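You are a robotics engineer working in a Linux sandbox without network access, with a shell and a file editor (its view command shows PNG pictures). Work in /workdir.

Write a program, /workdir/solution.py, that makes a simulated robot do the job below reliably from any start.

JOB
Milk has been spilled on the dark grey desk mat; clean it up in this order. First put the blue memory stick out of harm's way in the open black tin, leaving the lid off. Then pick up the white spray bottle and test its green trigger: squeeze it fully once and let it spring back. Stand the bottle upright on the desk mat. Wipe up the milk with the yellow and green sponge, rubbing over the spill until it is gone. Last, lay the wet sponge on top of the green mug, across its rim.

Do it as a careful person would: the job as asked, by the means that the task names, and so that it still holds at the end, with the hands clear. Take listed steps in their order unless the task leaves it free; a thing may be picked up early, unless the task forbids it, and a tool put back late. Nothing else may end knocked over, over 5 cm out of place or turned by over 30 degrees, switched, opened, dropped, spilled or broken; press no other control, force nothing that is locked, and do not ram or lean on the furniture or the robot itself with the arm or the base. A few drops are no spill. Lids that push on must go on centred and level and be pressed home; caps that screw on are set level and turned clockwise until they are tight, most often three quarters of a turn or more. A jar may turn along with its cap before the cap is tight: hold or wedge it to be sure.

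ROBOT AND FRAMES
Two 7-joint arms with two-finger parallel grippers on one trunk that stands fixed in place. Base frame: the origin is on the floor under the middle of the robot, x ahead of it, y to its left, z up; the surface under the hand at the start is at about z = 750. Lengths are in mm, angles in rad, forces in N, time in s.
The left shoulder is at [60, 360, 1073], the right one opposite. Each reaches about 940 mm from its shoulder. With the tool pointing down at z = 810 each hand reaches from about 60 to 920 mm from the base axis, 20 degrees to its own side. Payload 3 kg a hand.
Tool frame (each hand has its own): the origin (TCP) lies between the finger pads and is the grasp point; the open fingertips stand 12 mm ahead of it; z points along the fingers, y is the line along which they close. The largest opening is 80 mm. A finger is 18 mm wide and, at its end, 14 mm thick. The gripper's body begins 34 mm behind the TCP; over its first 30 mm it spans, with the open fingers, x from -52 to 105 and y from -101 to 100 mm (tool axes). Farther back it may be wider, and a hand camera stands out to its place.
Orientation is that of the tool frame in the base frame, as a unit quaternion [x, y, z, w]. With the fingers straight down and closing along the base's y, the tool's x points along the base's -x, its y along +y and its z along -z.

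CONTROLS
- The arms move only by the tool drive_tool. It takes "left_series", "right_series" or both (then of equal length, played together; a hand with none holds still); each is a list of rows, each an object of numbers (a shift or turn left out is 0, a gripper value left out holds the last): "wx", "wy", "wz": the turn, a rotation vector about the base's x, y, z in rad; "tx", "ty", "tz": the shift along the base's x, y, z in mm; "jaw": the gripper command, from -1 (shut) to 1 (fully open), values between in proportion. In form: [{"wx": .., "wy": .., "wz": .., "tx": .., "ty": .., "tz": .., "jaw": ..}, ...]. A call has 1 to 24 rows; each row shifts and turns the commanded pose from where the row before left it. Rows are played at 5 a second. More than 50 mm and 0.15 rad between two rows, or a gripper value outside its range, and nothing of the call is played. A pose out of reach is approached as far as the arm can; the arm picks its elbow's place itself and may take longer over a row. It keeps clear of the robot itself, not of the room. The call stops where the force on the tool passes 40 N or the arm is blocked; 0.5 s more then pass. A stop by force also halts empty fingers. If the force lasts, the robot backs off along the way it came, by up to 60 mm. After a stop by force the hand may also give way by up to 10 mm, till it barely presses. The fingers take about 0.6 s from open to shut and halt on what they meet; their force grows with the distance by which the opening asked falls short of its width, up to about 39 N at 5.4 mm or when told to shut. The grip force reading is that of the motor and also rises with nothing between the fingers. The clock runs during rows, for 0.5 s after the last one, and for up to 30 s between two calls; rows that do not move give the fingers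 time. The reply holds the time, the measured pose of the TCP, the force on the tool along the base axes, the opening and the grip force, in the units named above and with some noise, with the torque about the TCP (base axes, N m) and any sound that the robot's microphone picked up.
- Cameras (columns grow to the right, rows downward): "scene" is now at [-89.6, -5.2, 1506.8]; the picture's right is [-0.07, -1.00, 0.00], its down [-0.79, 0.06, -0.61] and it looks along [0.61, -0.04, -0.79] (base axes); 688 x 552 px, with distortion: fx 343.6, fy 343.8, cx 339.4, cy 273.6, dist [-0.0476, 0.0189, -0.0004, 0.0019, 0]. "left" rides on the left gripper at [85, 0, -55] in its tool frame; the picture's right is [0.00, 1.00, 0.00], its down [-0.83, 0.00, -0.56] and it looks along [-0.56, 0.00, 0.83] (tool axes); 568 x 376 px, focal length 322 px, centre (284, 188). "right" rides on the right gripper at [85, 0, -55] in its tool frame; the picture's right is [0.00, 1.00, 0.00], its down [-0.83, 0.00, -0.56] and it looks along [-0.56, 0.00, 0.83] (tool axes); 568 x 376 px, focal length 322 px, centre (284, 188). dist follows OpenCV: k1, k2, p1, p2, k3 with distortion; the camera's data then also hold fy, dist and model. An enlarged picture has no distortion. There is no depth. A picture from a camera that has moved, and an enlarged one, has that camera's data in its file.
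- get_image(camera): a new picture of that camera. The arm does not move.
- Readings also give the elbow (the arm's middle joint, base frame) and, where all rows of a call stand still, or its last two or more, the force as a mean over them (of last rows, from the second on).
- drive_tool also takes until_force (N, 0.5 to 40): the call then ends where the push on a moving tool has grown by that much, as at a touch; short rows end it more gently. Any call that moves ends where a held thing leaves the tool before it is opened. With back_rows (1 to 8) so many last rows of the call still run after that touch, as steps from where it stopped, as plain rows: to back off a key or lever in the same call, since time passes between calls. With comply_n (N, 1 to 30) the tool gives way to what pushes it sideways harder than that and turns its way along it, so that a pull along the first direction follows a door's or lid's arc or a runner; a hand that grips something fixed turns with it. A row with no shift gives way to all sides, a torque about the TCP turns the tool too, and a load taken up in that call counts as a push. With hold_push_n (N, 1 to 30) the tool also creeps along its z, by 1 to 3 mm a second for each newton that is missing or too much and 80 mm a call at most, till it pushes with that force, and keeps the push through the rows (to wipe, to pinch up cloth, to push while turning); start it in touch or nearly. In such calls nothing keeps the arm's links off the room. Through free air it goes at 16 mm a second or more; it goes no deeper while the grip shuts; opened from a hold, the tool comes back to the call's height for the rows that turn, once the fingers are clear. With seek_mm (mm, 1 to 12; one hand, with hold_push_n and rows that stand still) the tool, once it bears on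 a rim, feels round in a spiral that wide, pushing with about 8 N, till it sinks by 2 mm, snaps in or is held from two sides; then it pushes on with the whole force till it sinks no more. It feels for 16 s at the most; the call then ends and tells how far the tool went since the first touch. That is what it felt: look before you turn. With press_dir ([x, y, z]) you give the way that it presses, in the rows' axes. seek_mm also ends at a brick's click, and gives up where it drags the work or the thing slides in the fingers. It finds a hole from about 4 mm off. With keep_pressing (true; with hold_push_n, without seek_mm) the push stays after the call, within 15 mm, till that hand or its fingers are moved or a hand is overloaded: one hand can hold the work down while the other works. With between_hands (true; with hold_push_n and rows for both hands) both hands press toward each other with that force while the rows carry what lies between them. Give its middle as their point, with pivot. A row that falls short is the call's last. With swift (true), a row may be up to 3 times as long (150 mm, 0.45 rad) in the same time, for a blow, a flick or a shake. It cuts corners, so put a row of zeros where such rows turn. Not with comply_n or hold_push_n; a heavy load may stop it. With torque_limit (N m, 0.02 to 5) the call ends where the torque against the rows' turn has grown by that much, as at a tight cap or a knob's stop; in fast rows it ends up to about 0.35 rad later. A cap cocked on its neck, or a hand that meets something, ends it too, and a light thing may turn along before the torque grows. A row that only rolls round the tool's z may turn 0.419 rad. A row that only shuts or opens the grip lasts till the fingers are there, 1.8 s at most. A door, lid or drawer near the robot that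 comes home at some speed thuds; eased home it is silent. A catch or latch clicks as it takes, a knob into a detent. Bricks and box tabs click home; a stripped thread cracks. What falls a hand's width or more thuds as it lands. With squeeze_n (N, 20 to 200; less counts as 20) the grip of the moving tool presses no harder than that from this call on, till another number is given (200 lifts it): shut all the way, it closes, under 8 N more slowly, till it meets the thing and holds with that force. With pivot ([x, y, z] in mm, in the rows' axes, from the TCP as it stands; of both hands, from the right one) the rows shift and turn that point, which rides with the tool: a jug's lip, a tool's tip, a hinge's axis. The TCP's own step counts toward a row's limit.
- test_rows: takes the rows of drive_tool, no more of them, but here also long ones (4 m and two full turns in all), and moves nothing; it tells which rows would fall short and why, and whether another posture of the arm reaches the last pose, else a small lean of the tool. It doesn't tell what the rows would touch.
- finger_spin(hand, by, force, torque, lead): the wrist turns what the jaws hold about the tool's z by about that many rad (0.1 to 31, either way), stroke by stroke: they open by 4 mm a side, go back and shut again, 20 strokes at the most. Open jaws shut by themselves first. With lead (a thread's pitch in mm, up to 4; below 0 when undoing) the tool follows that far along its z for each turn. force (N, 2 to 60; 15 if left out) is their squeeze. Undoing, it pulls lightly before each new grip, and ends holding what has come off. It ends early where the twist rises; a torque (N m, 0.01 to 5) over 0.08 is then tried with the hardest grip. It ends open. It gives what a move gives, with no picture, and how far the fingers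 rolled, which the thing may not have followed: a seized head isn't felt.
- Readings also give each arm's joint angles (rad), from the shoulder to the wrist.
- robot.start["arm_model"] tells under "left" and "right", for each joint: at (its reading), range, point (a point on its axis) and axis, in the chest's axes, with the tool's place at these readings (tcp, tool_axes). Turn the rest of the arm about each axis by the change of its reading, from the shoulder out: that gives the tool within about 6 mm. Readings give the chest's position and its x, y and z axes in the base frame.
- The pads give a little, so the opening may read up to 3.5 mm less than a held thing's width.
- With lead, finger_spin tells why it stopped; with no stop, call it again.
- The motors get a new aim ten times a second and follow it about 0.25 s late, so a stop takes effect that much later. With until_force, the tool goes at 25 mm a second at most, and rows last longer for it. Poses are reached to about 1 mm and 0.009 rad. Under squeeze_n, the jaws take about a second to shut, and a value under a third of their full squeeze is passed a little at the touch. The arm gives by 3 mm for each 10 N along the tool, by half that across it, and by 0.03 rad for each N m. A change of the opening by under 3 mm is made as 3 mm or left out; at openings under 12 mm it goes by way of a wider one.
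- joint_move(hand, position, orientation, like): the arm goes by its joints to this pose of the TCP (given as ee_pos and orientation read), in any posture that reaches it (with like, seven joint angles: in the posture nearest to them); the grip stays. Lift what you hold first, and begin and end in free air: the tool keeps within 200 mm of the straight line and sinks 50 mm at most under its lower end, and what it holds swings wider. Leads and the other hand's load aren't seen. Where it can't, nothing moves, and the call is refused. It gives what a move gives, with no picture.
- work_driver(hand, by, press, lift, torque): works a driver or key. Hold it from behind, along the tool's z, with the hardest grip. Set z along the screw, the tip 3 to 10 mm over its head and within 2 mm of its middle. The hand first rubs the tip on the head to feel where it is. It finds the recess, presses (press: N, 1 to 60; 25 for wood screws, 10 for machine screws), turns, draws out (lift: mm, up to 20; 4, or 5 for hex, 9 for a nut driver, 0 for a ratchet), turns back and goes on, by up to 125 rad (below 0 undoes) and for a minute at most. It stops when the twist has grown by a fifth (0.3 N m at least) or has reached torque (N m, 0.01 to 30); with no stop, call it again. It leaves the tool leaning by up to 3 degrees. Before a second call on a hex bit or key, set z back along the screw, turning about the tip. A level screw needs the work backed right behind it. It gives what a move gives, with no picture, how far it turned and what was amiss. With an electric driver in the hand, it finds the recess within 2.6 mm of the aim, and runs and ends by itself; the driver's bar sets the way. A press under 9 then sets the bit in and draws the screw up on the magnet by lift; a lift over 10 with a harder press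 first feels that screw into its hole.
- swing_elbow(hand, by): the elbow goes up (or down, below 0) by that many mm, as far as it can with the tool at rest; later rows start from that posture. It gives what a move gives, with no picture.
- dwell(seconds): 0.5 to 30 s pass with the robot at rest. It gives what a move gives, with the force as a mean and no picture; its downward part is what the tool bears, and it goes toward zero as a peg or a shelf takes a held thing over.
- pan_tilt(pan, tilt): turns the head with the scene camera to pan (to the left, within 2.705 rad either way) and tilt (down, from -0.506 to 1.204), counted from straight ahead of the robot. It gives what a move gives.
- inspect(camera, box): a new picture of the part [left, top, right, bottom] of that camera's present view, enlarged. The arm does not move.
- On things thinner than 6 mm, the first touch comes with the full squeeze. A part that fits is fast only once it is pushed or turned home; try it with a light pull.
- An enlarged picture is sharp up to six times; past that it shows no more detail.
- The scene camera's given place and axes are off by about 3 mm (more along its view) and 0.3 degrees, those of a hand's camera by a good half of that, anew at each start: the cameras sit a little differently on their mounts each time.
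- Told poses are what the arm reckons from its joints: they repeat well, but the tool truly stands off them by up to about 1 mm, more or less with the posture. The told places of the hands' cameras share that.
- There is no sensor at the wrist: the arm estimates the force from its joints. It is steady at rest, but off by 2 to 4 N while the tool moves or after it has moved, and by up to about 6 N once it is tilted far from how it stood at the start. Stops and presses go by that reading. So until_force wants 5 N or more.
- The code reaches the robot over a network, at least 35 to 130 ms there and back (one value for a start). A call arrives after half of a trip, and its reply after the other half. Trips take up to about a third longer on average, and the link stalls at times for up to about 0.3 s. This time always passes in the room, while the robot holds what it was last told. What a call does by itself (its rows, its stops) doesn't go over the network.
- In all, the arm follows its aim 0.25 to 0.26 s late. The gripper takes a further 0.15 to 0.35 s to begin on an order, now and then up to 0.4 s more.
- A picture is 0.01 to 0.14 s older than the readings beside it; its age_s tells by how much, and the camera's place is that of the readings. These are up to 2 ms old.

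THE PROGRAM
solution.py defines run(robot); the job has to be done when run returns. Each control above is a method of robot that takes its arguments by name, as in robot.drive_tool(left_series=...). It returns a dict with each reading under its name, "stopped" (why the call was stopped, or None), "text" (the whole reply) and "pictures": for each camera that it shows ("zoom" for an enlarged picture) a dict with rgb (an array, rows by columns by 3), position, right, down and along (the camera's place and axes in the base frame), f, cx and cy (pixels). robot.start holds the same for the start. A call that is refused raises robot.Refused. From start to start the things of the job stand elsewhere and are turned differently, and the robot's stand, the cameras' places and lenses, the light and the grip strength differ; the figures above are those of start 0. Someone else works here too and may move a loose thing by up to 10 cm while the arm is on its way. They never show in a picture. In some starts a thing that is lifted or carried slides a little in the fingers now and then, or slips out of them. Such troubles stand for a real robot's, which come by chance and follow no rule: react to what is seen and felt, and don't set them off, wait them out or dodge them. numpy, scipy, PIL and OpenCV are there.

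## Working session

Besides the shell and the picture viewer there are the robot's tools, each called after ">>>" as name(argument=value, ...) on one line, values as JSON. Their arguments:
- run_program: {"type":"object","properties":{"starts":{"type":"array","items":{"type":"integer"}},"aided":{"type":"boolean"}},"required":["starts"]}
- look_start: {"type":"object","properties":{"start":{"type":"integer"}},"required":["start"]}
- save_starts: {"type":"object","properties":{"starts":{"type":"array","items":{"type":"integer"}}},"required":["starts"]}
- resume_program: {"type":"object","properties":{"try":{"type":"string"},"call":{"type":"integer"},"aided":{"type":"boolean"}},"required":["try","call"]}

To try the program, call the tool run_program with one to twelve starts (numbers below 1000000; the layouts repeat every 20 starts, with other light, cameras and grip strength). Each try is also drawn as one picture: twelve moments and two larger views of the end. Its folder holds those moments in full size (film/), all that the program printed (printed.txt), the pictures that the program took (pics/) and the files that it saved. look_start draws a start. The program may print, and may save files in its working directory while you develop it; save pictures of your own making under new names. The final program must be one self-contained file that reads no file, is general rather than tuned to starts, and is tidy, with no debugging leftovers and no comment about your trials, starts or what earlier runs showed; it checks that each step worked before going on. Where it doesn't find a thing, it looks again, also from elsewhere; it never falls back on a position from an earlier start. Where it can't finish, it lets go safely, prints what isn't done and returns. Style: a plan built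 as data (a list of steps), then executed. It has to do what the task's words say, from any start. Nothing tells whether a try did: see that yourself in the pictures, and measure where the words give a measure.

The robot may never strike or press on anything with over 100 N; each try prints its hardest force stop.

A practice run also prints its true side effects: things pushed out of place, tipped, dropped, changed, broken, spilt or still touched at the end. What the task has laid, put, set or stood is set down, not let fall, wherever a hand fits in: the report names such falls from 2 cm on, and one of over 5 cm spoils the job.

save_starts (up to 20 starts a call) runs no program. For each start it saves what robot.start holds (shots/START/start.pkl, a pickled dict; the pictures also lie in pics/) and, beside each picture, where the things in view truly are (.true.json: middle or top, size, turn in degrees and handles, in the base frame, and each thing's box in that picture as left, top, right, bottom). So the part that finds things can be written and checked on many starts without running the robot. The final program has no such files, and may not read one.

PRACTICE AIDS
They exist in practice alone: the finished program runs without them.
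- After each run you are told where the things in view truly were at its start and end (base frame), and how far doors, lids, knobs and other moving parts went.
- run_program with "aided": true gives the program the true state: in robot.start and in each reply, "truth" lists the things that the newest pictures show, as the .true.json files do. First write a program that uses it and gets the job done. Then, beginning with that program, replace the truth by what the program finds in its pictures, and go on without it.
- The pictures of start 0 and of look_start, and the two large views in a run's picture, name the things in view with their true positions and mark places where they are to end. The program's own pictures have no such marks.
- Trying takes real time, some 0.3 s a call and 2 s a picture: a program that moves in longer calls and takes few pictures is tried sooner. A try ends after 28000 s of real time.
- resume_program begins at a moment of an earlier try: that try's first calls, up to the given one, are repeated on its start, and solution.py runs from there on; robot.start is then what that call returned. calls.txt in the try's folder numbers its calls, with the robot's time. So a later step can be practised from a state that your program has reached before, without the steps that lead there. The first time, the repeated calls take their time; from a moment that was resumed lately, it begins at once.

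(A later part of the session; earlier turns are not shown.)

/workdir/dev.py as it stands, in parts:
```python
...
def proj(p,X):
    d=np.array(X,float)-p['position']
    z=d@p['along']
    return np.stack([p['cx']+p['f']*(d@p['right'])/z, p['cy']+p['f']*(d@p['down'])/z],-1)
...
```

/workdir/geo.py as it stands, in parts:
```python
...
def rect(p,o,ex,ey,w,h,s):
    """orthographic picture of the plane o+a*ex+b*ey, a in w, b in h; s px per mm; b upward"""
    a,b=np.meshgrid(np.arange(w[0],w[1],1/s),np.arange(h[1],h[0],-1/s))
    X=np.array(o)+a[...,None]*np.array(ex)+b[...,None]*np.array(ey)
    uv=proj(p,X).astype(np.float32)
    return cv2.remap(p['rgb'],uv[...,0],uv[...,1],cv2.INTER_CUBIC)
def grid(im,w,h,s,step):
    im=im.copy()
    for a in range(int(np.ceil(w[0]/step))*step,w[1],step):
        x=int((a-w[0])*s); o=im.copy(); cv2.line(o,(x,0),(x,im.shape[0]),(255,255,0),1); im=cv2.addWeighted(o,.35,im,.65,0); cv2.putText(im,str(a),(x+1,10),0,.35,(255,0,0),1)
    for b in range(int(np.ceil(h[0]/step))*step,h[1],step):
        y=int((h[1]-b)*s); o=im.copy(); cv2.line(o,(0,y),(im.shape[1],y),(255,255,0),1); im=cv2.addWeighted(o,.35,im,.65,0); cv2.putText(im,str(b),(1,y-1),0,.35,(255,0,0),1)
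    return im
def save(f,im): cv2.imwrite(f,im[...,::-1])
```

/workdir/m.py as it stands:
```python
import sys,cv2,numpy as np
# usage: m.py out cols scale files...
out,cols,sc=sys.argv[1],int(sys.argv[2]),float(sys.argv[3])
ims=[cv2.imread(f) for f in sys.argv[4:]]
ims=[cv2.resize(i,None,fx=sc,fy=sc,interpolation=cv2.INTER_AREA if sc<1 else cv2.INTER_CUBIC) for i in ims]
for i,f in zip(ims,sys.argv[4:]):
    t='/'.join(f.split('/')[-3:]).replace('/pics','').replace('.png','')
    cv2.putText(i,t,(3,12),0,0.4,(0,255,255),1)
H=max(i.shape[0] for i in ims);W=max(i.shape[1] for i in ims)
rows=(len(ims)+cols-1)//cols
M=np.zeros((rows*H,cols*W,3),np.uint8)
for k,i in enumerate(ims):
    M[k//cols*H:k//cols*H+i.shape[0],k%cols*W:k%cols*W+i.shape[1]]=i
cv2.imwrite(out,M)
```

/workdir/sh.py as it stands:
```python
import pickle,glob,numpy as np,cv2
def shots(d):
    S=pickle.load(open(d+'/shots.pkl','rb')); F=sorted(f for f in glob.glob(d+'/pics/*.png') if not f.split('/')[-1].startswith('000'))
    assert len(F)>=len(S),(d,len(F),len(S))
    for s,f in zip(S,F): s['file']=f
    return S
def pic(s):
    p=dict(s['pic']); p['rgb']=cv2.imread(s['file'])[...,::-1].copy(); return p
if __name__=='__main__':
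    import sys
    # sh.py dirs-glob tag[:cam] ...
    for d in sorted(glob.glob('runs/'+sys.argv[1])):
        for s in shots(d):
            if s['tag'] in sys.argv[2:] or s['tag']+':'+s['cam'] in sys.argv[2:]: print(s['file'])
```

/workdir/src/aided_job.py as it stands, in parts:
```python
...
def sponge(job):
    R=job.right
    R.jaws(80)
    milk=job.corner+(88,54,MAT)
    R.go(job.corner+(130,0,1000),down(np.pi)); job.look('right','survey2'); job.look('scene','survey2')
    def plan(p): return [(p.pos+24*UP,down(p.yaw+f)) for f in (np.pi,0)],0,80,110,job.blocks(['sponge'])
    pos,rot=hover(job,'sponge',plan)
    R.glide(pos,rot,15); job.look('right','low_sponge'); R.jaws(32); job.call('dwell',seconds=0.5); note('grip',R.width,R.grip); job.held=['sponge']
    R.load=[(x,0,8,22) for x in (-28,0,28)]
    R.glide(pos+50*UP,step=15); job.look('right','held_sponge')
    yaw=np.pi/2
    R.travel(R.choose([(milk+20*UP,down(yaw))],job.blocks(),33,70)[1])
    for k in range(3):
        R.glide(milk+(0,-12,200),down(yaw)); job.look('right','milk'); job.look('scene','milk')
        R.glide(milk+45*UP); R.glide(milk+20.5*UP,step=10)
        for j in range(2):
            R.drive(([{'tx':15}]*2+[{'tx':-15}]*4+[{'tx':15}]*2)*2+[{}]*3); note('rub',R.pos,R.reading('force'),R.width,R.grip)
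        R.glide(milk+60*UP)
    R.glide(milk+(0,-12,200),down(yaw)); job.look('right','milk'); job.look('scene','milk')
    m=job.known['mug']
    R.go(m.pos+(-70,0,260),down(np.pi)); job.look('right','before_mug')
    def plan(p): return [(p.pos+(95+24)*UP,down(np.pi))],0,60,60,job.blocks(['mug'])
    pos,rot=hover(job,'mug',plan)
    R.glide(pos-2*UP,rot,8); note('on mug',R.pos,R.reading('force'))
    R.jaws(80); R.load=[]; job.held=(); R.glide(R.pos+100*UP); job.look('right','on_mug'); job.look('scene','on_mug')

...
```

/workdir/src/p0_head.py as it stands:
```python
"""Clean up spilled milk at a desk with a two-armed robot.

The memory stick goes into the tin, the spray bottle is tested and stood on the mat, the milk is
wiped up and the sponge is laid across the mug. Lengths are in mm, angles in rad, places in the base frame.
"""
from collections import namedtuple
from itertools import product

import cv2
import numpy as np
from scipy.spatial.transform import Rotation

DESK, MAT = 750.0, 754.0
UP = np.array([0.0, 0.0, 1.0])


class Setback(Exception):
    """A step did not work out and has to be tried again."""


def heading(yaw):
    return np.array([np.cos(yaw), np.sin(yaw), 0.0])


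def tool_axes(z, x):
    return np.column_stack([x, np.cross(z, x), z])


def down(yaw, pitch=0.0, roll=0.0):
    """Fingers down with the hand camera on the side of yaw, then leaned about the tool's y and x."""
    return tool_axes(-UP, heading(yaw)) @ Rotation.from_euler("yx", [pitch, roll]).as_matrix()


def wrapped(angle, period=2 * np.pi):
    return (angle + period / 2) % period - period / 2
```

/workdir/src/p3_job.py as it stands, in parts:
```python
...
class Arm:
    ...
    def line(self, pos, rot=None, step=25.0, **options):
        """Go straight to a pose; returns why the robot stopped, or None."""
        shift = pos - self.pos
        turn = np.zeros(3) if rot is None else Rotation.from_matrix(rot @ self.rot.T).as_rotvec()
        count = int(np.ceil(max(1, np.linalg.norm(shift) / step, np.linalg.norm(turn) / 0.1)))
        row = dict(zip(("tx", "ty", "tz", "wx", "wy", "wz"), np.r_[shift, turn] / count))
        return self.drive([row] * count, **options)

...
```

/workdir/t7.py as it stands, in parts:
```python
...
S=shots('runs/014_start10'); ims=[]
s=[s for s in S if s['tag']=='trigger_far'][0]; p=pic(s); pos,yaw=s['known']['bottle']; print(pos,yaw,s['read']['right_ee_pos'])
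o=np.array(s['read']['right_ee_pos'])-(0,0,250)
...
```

View /workdir/viz/a.png

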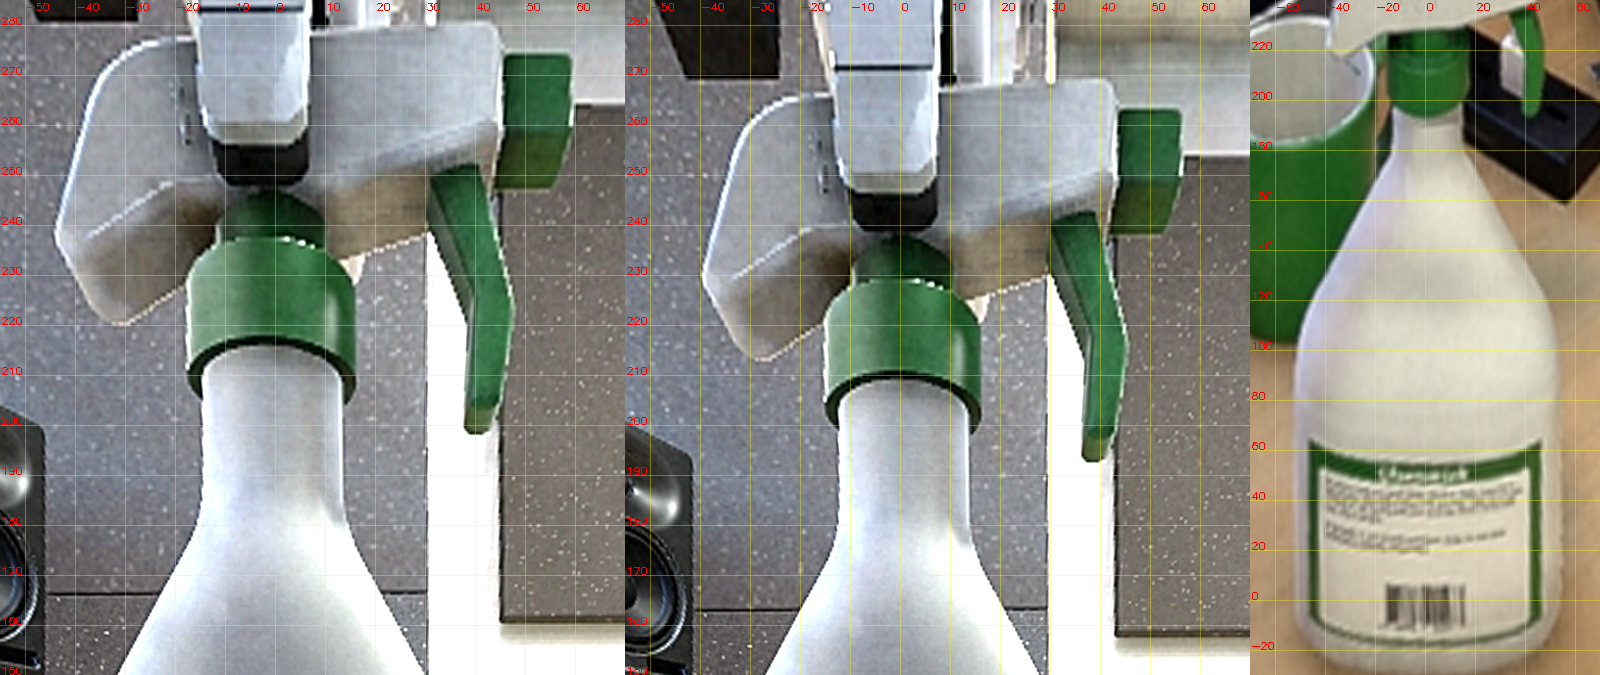

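View /workdir/viz/b.png

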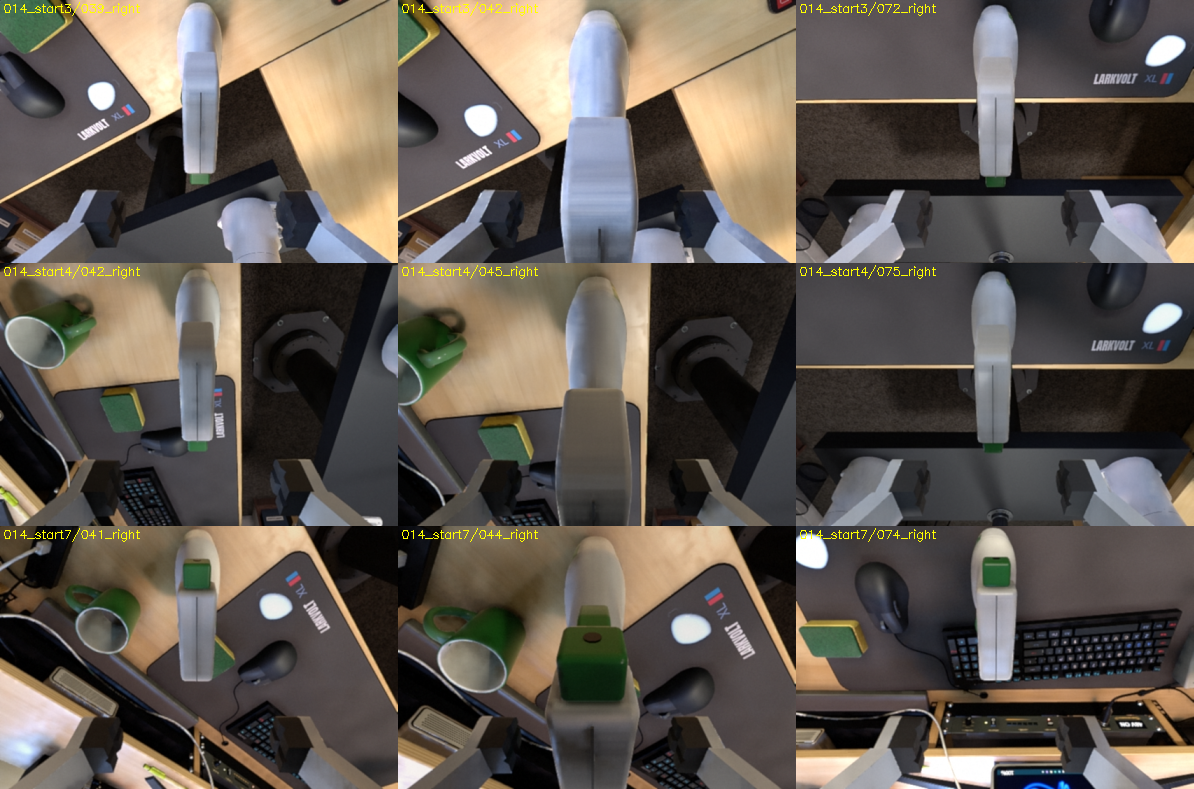

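```bash
cd /workdir && cat > src/p2a_models.py <<'EOF'

# ---------------------------------------------------------------- what the things look like

def brick(x, y, z):
    return np.array(list(product(x, y, z)), float)


def ring(z, half_x, half_y=None, power=1.0, corners=16):
    """A level outline: an ellipse, or with a power under one a rounded rectangle."""
    angle = np.linspace(0, 2 * np.pi, corners, endpoint=False)
    c, s = np.cos(angle), np.sin(angle)
    return np.c_[half_x * np.sign(c) * abs(c) ** power, (half_y or half_x) * np.sign(s) * abs(s) ** power, 0 * c + z]


def slab(profile, half_y):
    return np.array([(x, y, z) for x, z in profile for y in (-half_y, half_y)], float)


def rounded(z, half_x, half_y, radius):
    angle = np.radians([a + b for a in (0, 90, 180, 270) for b in (1, 30, 60, 89)])
    c, s = np.cos(angle), np.sin(angle)
    return np.c_[np.sign(c) * (half_x - radius) + radius * c, np.sign(s) * (half_y - radius) + radius * s, 0 * c + z]


# Each shape is a list of convex parts (colour, corner points), with its origin in the middle of its foot.
FLAT_STICK = [("blue", brick((-22, 22), (-9, 9), (0, 8)))]
EDGE_STICK = [("blue", brick((-22, 22), (-4, 4), (0, 18)))]
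TIN = [("black", np.r_[rounded(0, 45, 27.5, 11), rounded(17, 47, 29.5, 12)])]
BOTTLE = [("label", np.r_[ring(4, 52, 28, 0.75), ring(95, 53, 29, 0.75)]),
          ("white", np.r_[ring(95, 53, 29, 0.75), ring(118, 50, 27, 0.8), ring(180, 14)]),
          ("white", np.r_[ring(180, 14), ring(207, 14)]),
          ("green", np.r_[ring(207, 17), ring(227, 17)]),
          ("green", np.r_[ring(227, 11), ring(238, 11)]),
          ("white", slab([(-39, 230), (-35, 228), (-18, 239), (-18, 266), (-27, 265), (-33, 257)], 12)),
          ("white", slab([(-18, 239), (0, 239), (44, 248), (44, 267), (41, 270), (-18, 266)], 12)),
          ("green", brick((44, 57), (-8, 8), (252, 267)))]
TRIGGER = [("green", slab([(31, 245), (40, 247), (46, 221), (39, 219)], 7)),
           ("green", slab([(39, 219), (46, 221), (44, 201), (38, 201)], 7))]
MUG = [("green", np.r_[ring(2, 37), ring(95, 39)]), ("white", ring(95, 36))]
HANDLE = [("green", slab(profile, 6)) for profile in ([(38, 73), (38, 82), (68, 78), (62, 71)],
                                                       [(68, 78), (62, 71), (64, 42), (77, 55), (70, 34)],
                                                       [(64, 42), (70, 34), (38, 20), (38, 29)])]
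FLAT_SPONGE = [("sponge", np.r_[rounded(0, 45, 30, 6), rounded(32, 45, 30, 6)])]
EDGE_SPONGE = [("sponge", brick((-45, 45), (-16, 16), (0, 60)))]

EOF
cat > t8.py <<'EOF'
import sys; sys.path.insert(0,'/workdir')
exec(open('src/p0_head.py').read()+open('src/p1_arm.py').read()+open('src/p2a_models.py').read())
from sh import *
from dev import proj
def outline(im,p,shape,pos,yaw,k=2):
    R=Rotation.from_euler('z',yaw).as_matrix()
    for c,v in shape:
        X=pos+v@R.T
        if ((X-p['position'])@p['along']).min()<10: continue
        h=cv2.convexHull(((proj(p,X)+0.0)*k*16).astype(np.int32))
        cv2.polylines(im,[h],True,(255,0,255),1,cv2.LINE_AA,4)
ims=[]
for run,tag,cam in [('014_start10','survey','right'),('014_start7','surveyzoom','scene'),('014_start7','low_bottle','right'),('014_start4','low_bottle','right'),('014_start10','trigger_near','left'),('014_start7','hover_tin','right')]:
    s=[s for s in shots('runs/'+run) if s['tag']==tag and s['cam']==cam][0]; p=pic(s); K=s['known']
    im=cv2.resize(p['rgb'],None,fx=2,fy=2,interpolation=cv2.INTER_CUBIC)
    outline(im,p,BOTTLE+TRIGGER,*K['bottle']); outline(im,p,MUG+HANDLE,*K['mug']); outline(im,p,TIN,*K['tin']); outline(im,p,FLAT_SPONGE,*K['sponge'])
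    outline(im,p,FLAT_STICK,K['stick'][0]-6*heading(K['stick'][1]),K['stick'][1])
    ims.append(im[:752,250:1000] if cam!='scene' else im[100:852,100:850])
cv2.imwrite('viz/a.png',cv2.resize(np.vstack([np.hstack(ims[:3]),np.hstack(ims[3:])])[...,::-1],None,fx=.75,fy=.75,interpolation=cv2.INTER_AREA))
EOF
python t8.py
```

```text
(no output)
```

View /workdir/viz/a.png

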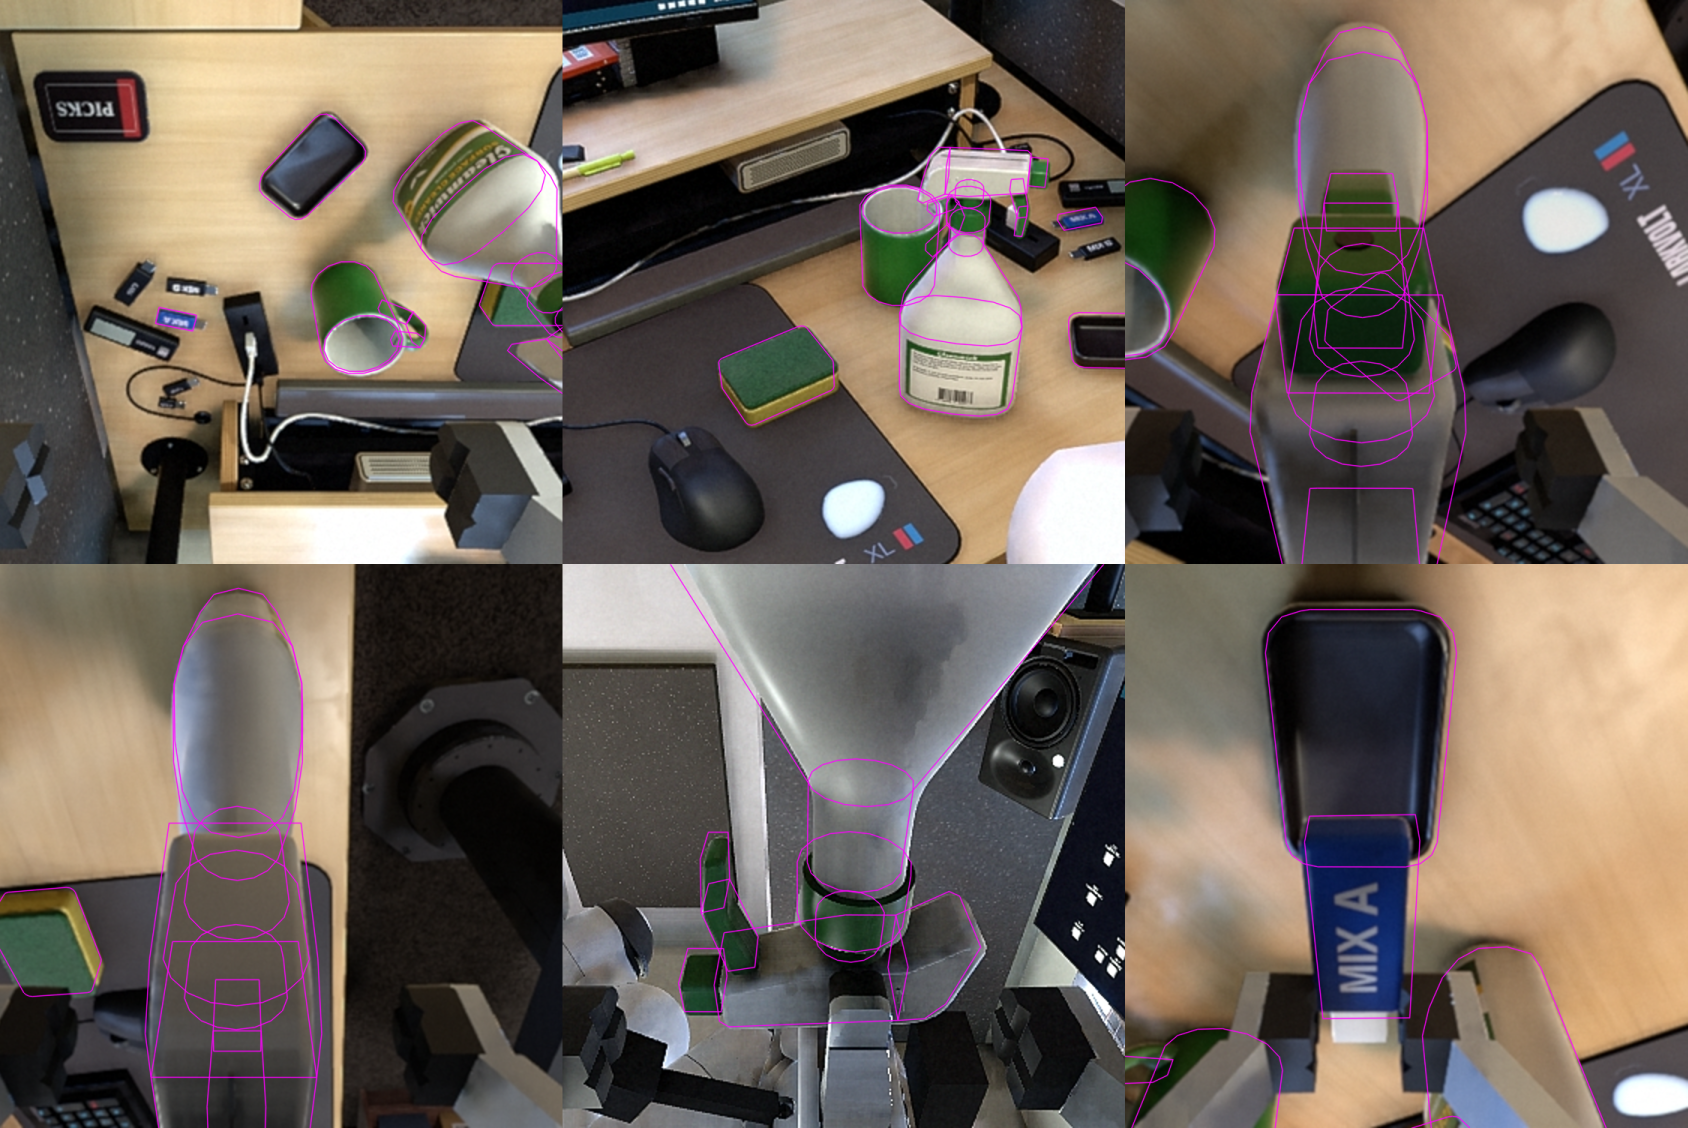

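```bash
cd /workdir && sed -i 's/np.r_\[ring(180, 14), ring(207, 14)\]/np.r_[ring(180, 14), ring(209, 14)]/; s/np.r_\[ring(207, 17), ring(227, 17)\]/np.r_[ring(209, 17), ring(228, 17)]/; s/ring(227, 11), ring(238, 11)/ring(228, 11), ring(238, 11)/; s/(-33, 257)\], 12)/(-33, 257)], 11.5)/; s/(-18, 266)\], 12)/(-18, 266)], 11.5)/; s/brick((44, 57), (-8, 8), (252, 267))/brick((44, 56.5), (-7.7, 7.7), (253, 267.5))/' src/p2a_models.py && cat > t9.py <<'EOF'
import sys; sys.path.insert(0,'/workdir')
exec(open('src/p0_head.py').read()+open('src/p1_arm.py').read()+open('src/p2a_models.py').read())
from sh import *
from dev import proj
import collections
C=collections.defaultdict(list)
names={}
def paint(p,items):
    lab=np.zeros(p['rgb'].shape[:2],np.uint8); L=[]
    for nm,shape,pos,yaw,first in items:
        R=Rotation.from_euler('z',yaw).as_matrix()
        for c,v in shape:
            X=pos+v@R.T; d=(X-p['position'])@p['along']
            if d.min()<10: continue
            L.append((np.linalg.norm(X.mean(0)-p['position'])+first,nm+'.'+c,X))
    for d,n,X in sorted(L,key=lambda x:-x[0]):
        cv2.fillConvexPoly(lab,cv2.convexHull(proj(p,X).astype(np.int32)),names.setdefault(n,len(names)+1))
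    return lab
for d in sorted(glob.glob('runs/014_*')+glob.glob('runs/013_start[1256]')+glob.glob('runs/011_start0')):
    for s in shots(d):
        if s['tag'] not in('survey','surveyzoom','hover_stick','hover_tin','hover_bottle','stood','survey2','hover_sponge','trigger_far','trigger_near','before_mug') or (s['cam']=='scene' and s['tag']!='surveyzoom'): continue
        p=pic(s); K=s['known']; o=s['corner']
        it=[('b',BOTTLE+TRIGGER,*K['bottle'],0),('m',MUG+HANDLE,*K['mug'],0),('t',TIN,*K['tin'],100),('s',FLAT_SPONGE,*K['sponge'],0),('k',FLAT_STICK,K['stick'][0]-6*heading(K['stick'][1]),K['stick'][1],0),
            ('desk',[('wood',brick((0,190),(-360,-10),(750,750)))],o,0,1e4),('desk',[('wood',brick((150,370),(-200,-10),(750,750)))],o,0,1e4),('desk',[('mat',brick((130,190),(10,110),(754,754))),('mat',brick((60,190),(220,380),(754,754)))],o,0,1e4)]
        lab=paint(p,it)
        if s['cam']!='scene': lab[265:]=0
        x=np.log(cv2.GaussianBlur(p['rgb'].astype(np.float32),(0,0),0.8)+8)
        F=np.stack([x[...,0]-x[...,1],x[...,2]-x[...,1],x.mean(-1)],-1)
        for n,i in names.items():
            m=cv2.erode((lab==i).astype(np.uint8),np.ones((7,7)))>0
            if m.sum()>30:
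                f=F[m]; C[n,s['cam']].append(f[np.random.default_rng(0).integers(len(f),size=300)])
cols={'b.white':(255,255,255),'b.green':(0,255,0),'m.green':(0,160,0),'m.white':(200,200,200),'t.black':(255,0,255),'s.sponge':(0,255,255),'k.blue':(255,80,0),'desk.wood':(0,140,255),'desk.mat':(0,0,255)}
out=[]
for cam in ('right','scene','left'):
    a=np.zeros((560,560,3),np.uint8)+40; b=a.copy()
    for g in np.arange(-1.5,1.51,0.25):
        for im in (a,b):
            cv2.line(im,(int(280+g*200),0),(int(280+g*200),560),(90,90,90) if g else (160,160,160))
        cv2.line(a,(0,int(280-g*200)),(560,int(280-g*200)),(90,90,90) if g else (160,160,160))
    for g in (2,2.5,3,3.5,4,4.5,5,5.5): cv2.line(b,(0,int(560-(g-2)*150)),(560,int(560-(g-2)*150)),(90,90,90)); cv2.putText(b,str(g),(0,int(560-(g-2)*150)),0,.4,(255,255,255))
    pts=[(f,cols[n]) for (n,c),v in C.items() if c==cam and n in cols for f in np.vstack(v)[::(3 if cam=='right' else 1)]]
    np.random.default_rng(0).shuffle(idx:=np.arange(len(pts)))
    for i in idx:
        f,c=pts[i]
        cv2.circle(a,(int(280+f[0]*200),int(280-f[1]*200)),0,c); cv2.circle(b,(int(280+(f[0]-f[1])*200),int(560-(f[2]-2)*150)),0,c)
    out.append(np.vstack([a,b]))
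cv2.imwrite('viz/a.png',np.hstack(out))
for (n,c),v in sorted(C.items()):
    if n=='b.label': continue
    f=np.vstack(v); print(n,c,len(v),*[np.round(np.percentile(f[:,i],[5,50,95]),2) for i in range(3)])
EOF
python t9.py
```

```text
b.green left 14 [-0.72 -0.49 -0.09] [-0.63 -0.37 -0.09] [3.21 3.76 4.5 ]
b.green right 25 [-0.89 -0.57 -0.14] [-0.87 -0.5  -0.12] [3.25 4.18 4.79]
b.green scene 11 [-0.97 -0.75 -0.02] [-0.93 -0.72 -0.22] [3.29 4.05 4.65]
b.white left 14 [-0.06 -0.01  0.07] [-0.06  0.05  0.11] [4.18 4.69 5.09]
b.white right 26 [-0.08 -0.    0.11] [-0.15  0.    0.13] [4.67 5.15 5.54]
b.white scene 11 [-0.04  0.02  0.08] [-0.1  -0.03  0.08] [5.   5.3  5.48]
desk.mat right 45 [-0.02  0.05  0.11] [0.   0.05 0.1 ] [4.07 4.41 4.61]
desk.mat scene 11 [-0.01  0.07  0.11] [-0.    0.05  0.09] [4.15 4.33 4.47]
desk.wood right 67 [0.05 0.13 0.22] [-0.33 -0.22 -0.15] [4.48 5.13 5.37]
desk.wood scene 11 [0.09 0.18 0.24] [-0.33 -0.26 -0.19] [4.78 5.05 5.2 ]
k.blue right 42 [-1.12 -0.37  0.07] [0.05 0.6  0.93] [3.41 4.45 5.24]
k.blue scene 7 [-0.77 -0.22  0.02] [0.27 0.51 0.75] [4.01 4.5  5.04]
m.green right 32 [-0.9  -0.39  0.12] [-1.06 -0.78 -0.32] [3.14 4.01 4.73]
m.green scene 11 [-0.99 -0.73 -0.22] [-1.07 -0.94 -0.4 ] [3.55 3.93 4.47]
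m.white right 18 [-0.15 -0.02  0.04] [-0.13 -0.06  0.04] [3.86 4.76 5.23]
m.white scene 11 [-0.04  0.01  0.06] [-0.14 -0.09 -0.  ] [4.85 5.01 5.14]
s.sponge right 41 [-0.8  -0.43  0.14] [-0.77 -0.31 -0.21] [3.15 4.34 4.78]
s.sponge scene 11 [-0.51 -0.39  0.14] [-0.76 -0.28 -0.21] [3.95 4.3  4.75]
t.black right 42 [-0.11  0.05  0.21] [-0.25  0.1   0.29] [2.5  3.58 4.55]
t.black scene 11 [-0.13  0.13  0.3 ] [-0.17  0.14  0.31] [2.68 3.39 4.24]
```

View /workdir/viz/a.png

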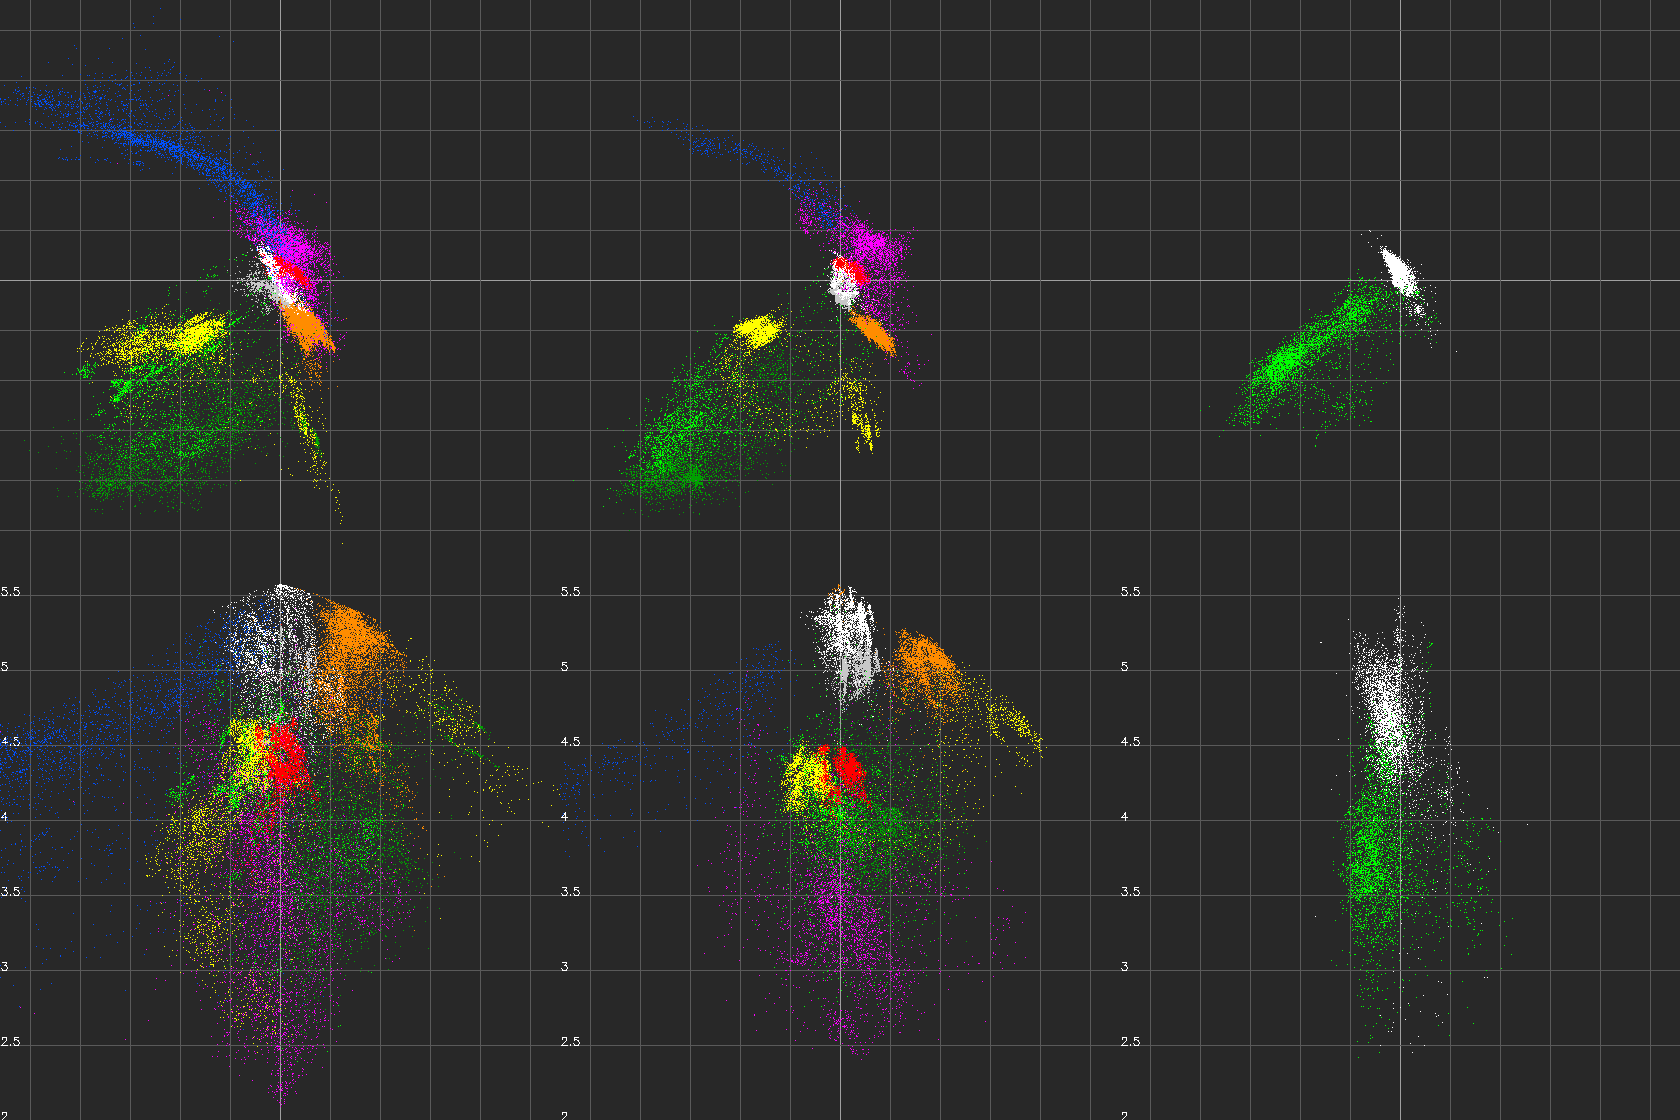

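```bash
cd /workdir && cat > t7.py <<'EOF'
from geo import *
from sh import *
rows=[]
for r in ('014_start9','014_start3','014_start4','014_start13'):
    S=shots('runs/'+r); ims=[]
    for s in S:
        if s['tag'] in('survey2','milk') and s['cam']=='right' or s['tag']=='milk' and len(ims)==5:
            p=pic(s); im=rect(p,s['corner']+(0,0,754),(0,-1,0),(1,0,0),(-170,20),(0,170),1.4)
            ims.append(grid(np.clip(im*1.3,0,255).astype(np.uint8),(-170,20),(0,170),1.4,200))
    rows.append(np.hstack(ims))
save('viz/a.png',np.vstack(rows))
EOF
python t7.py; python m.py viz/b.png 4 0.6 $(python sh.py '014_start[39]' survey2:right hover_sponge:right low_sponge held_sponge before_mug hover_mug:right on_mug:right; python sh.py '014_start9' milk:right| head -2)
```

```text
(no output)
```

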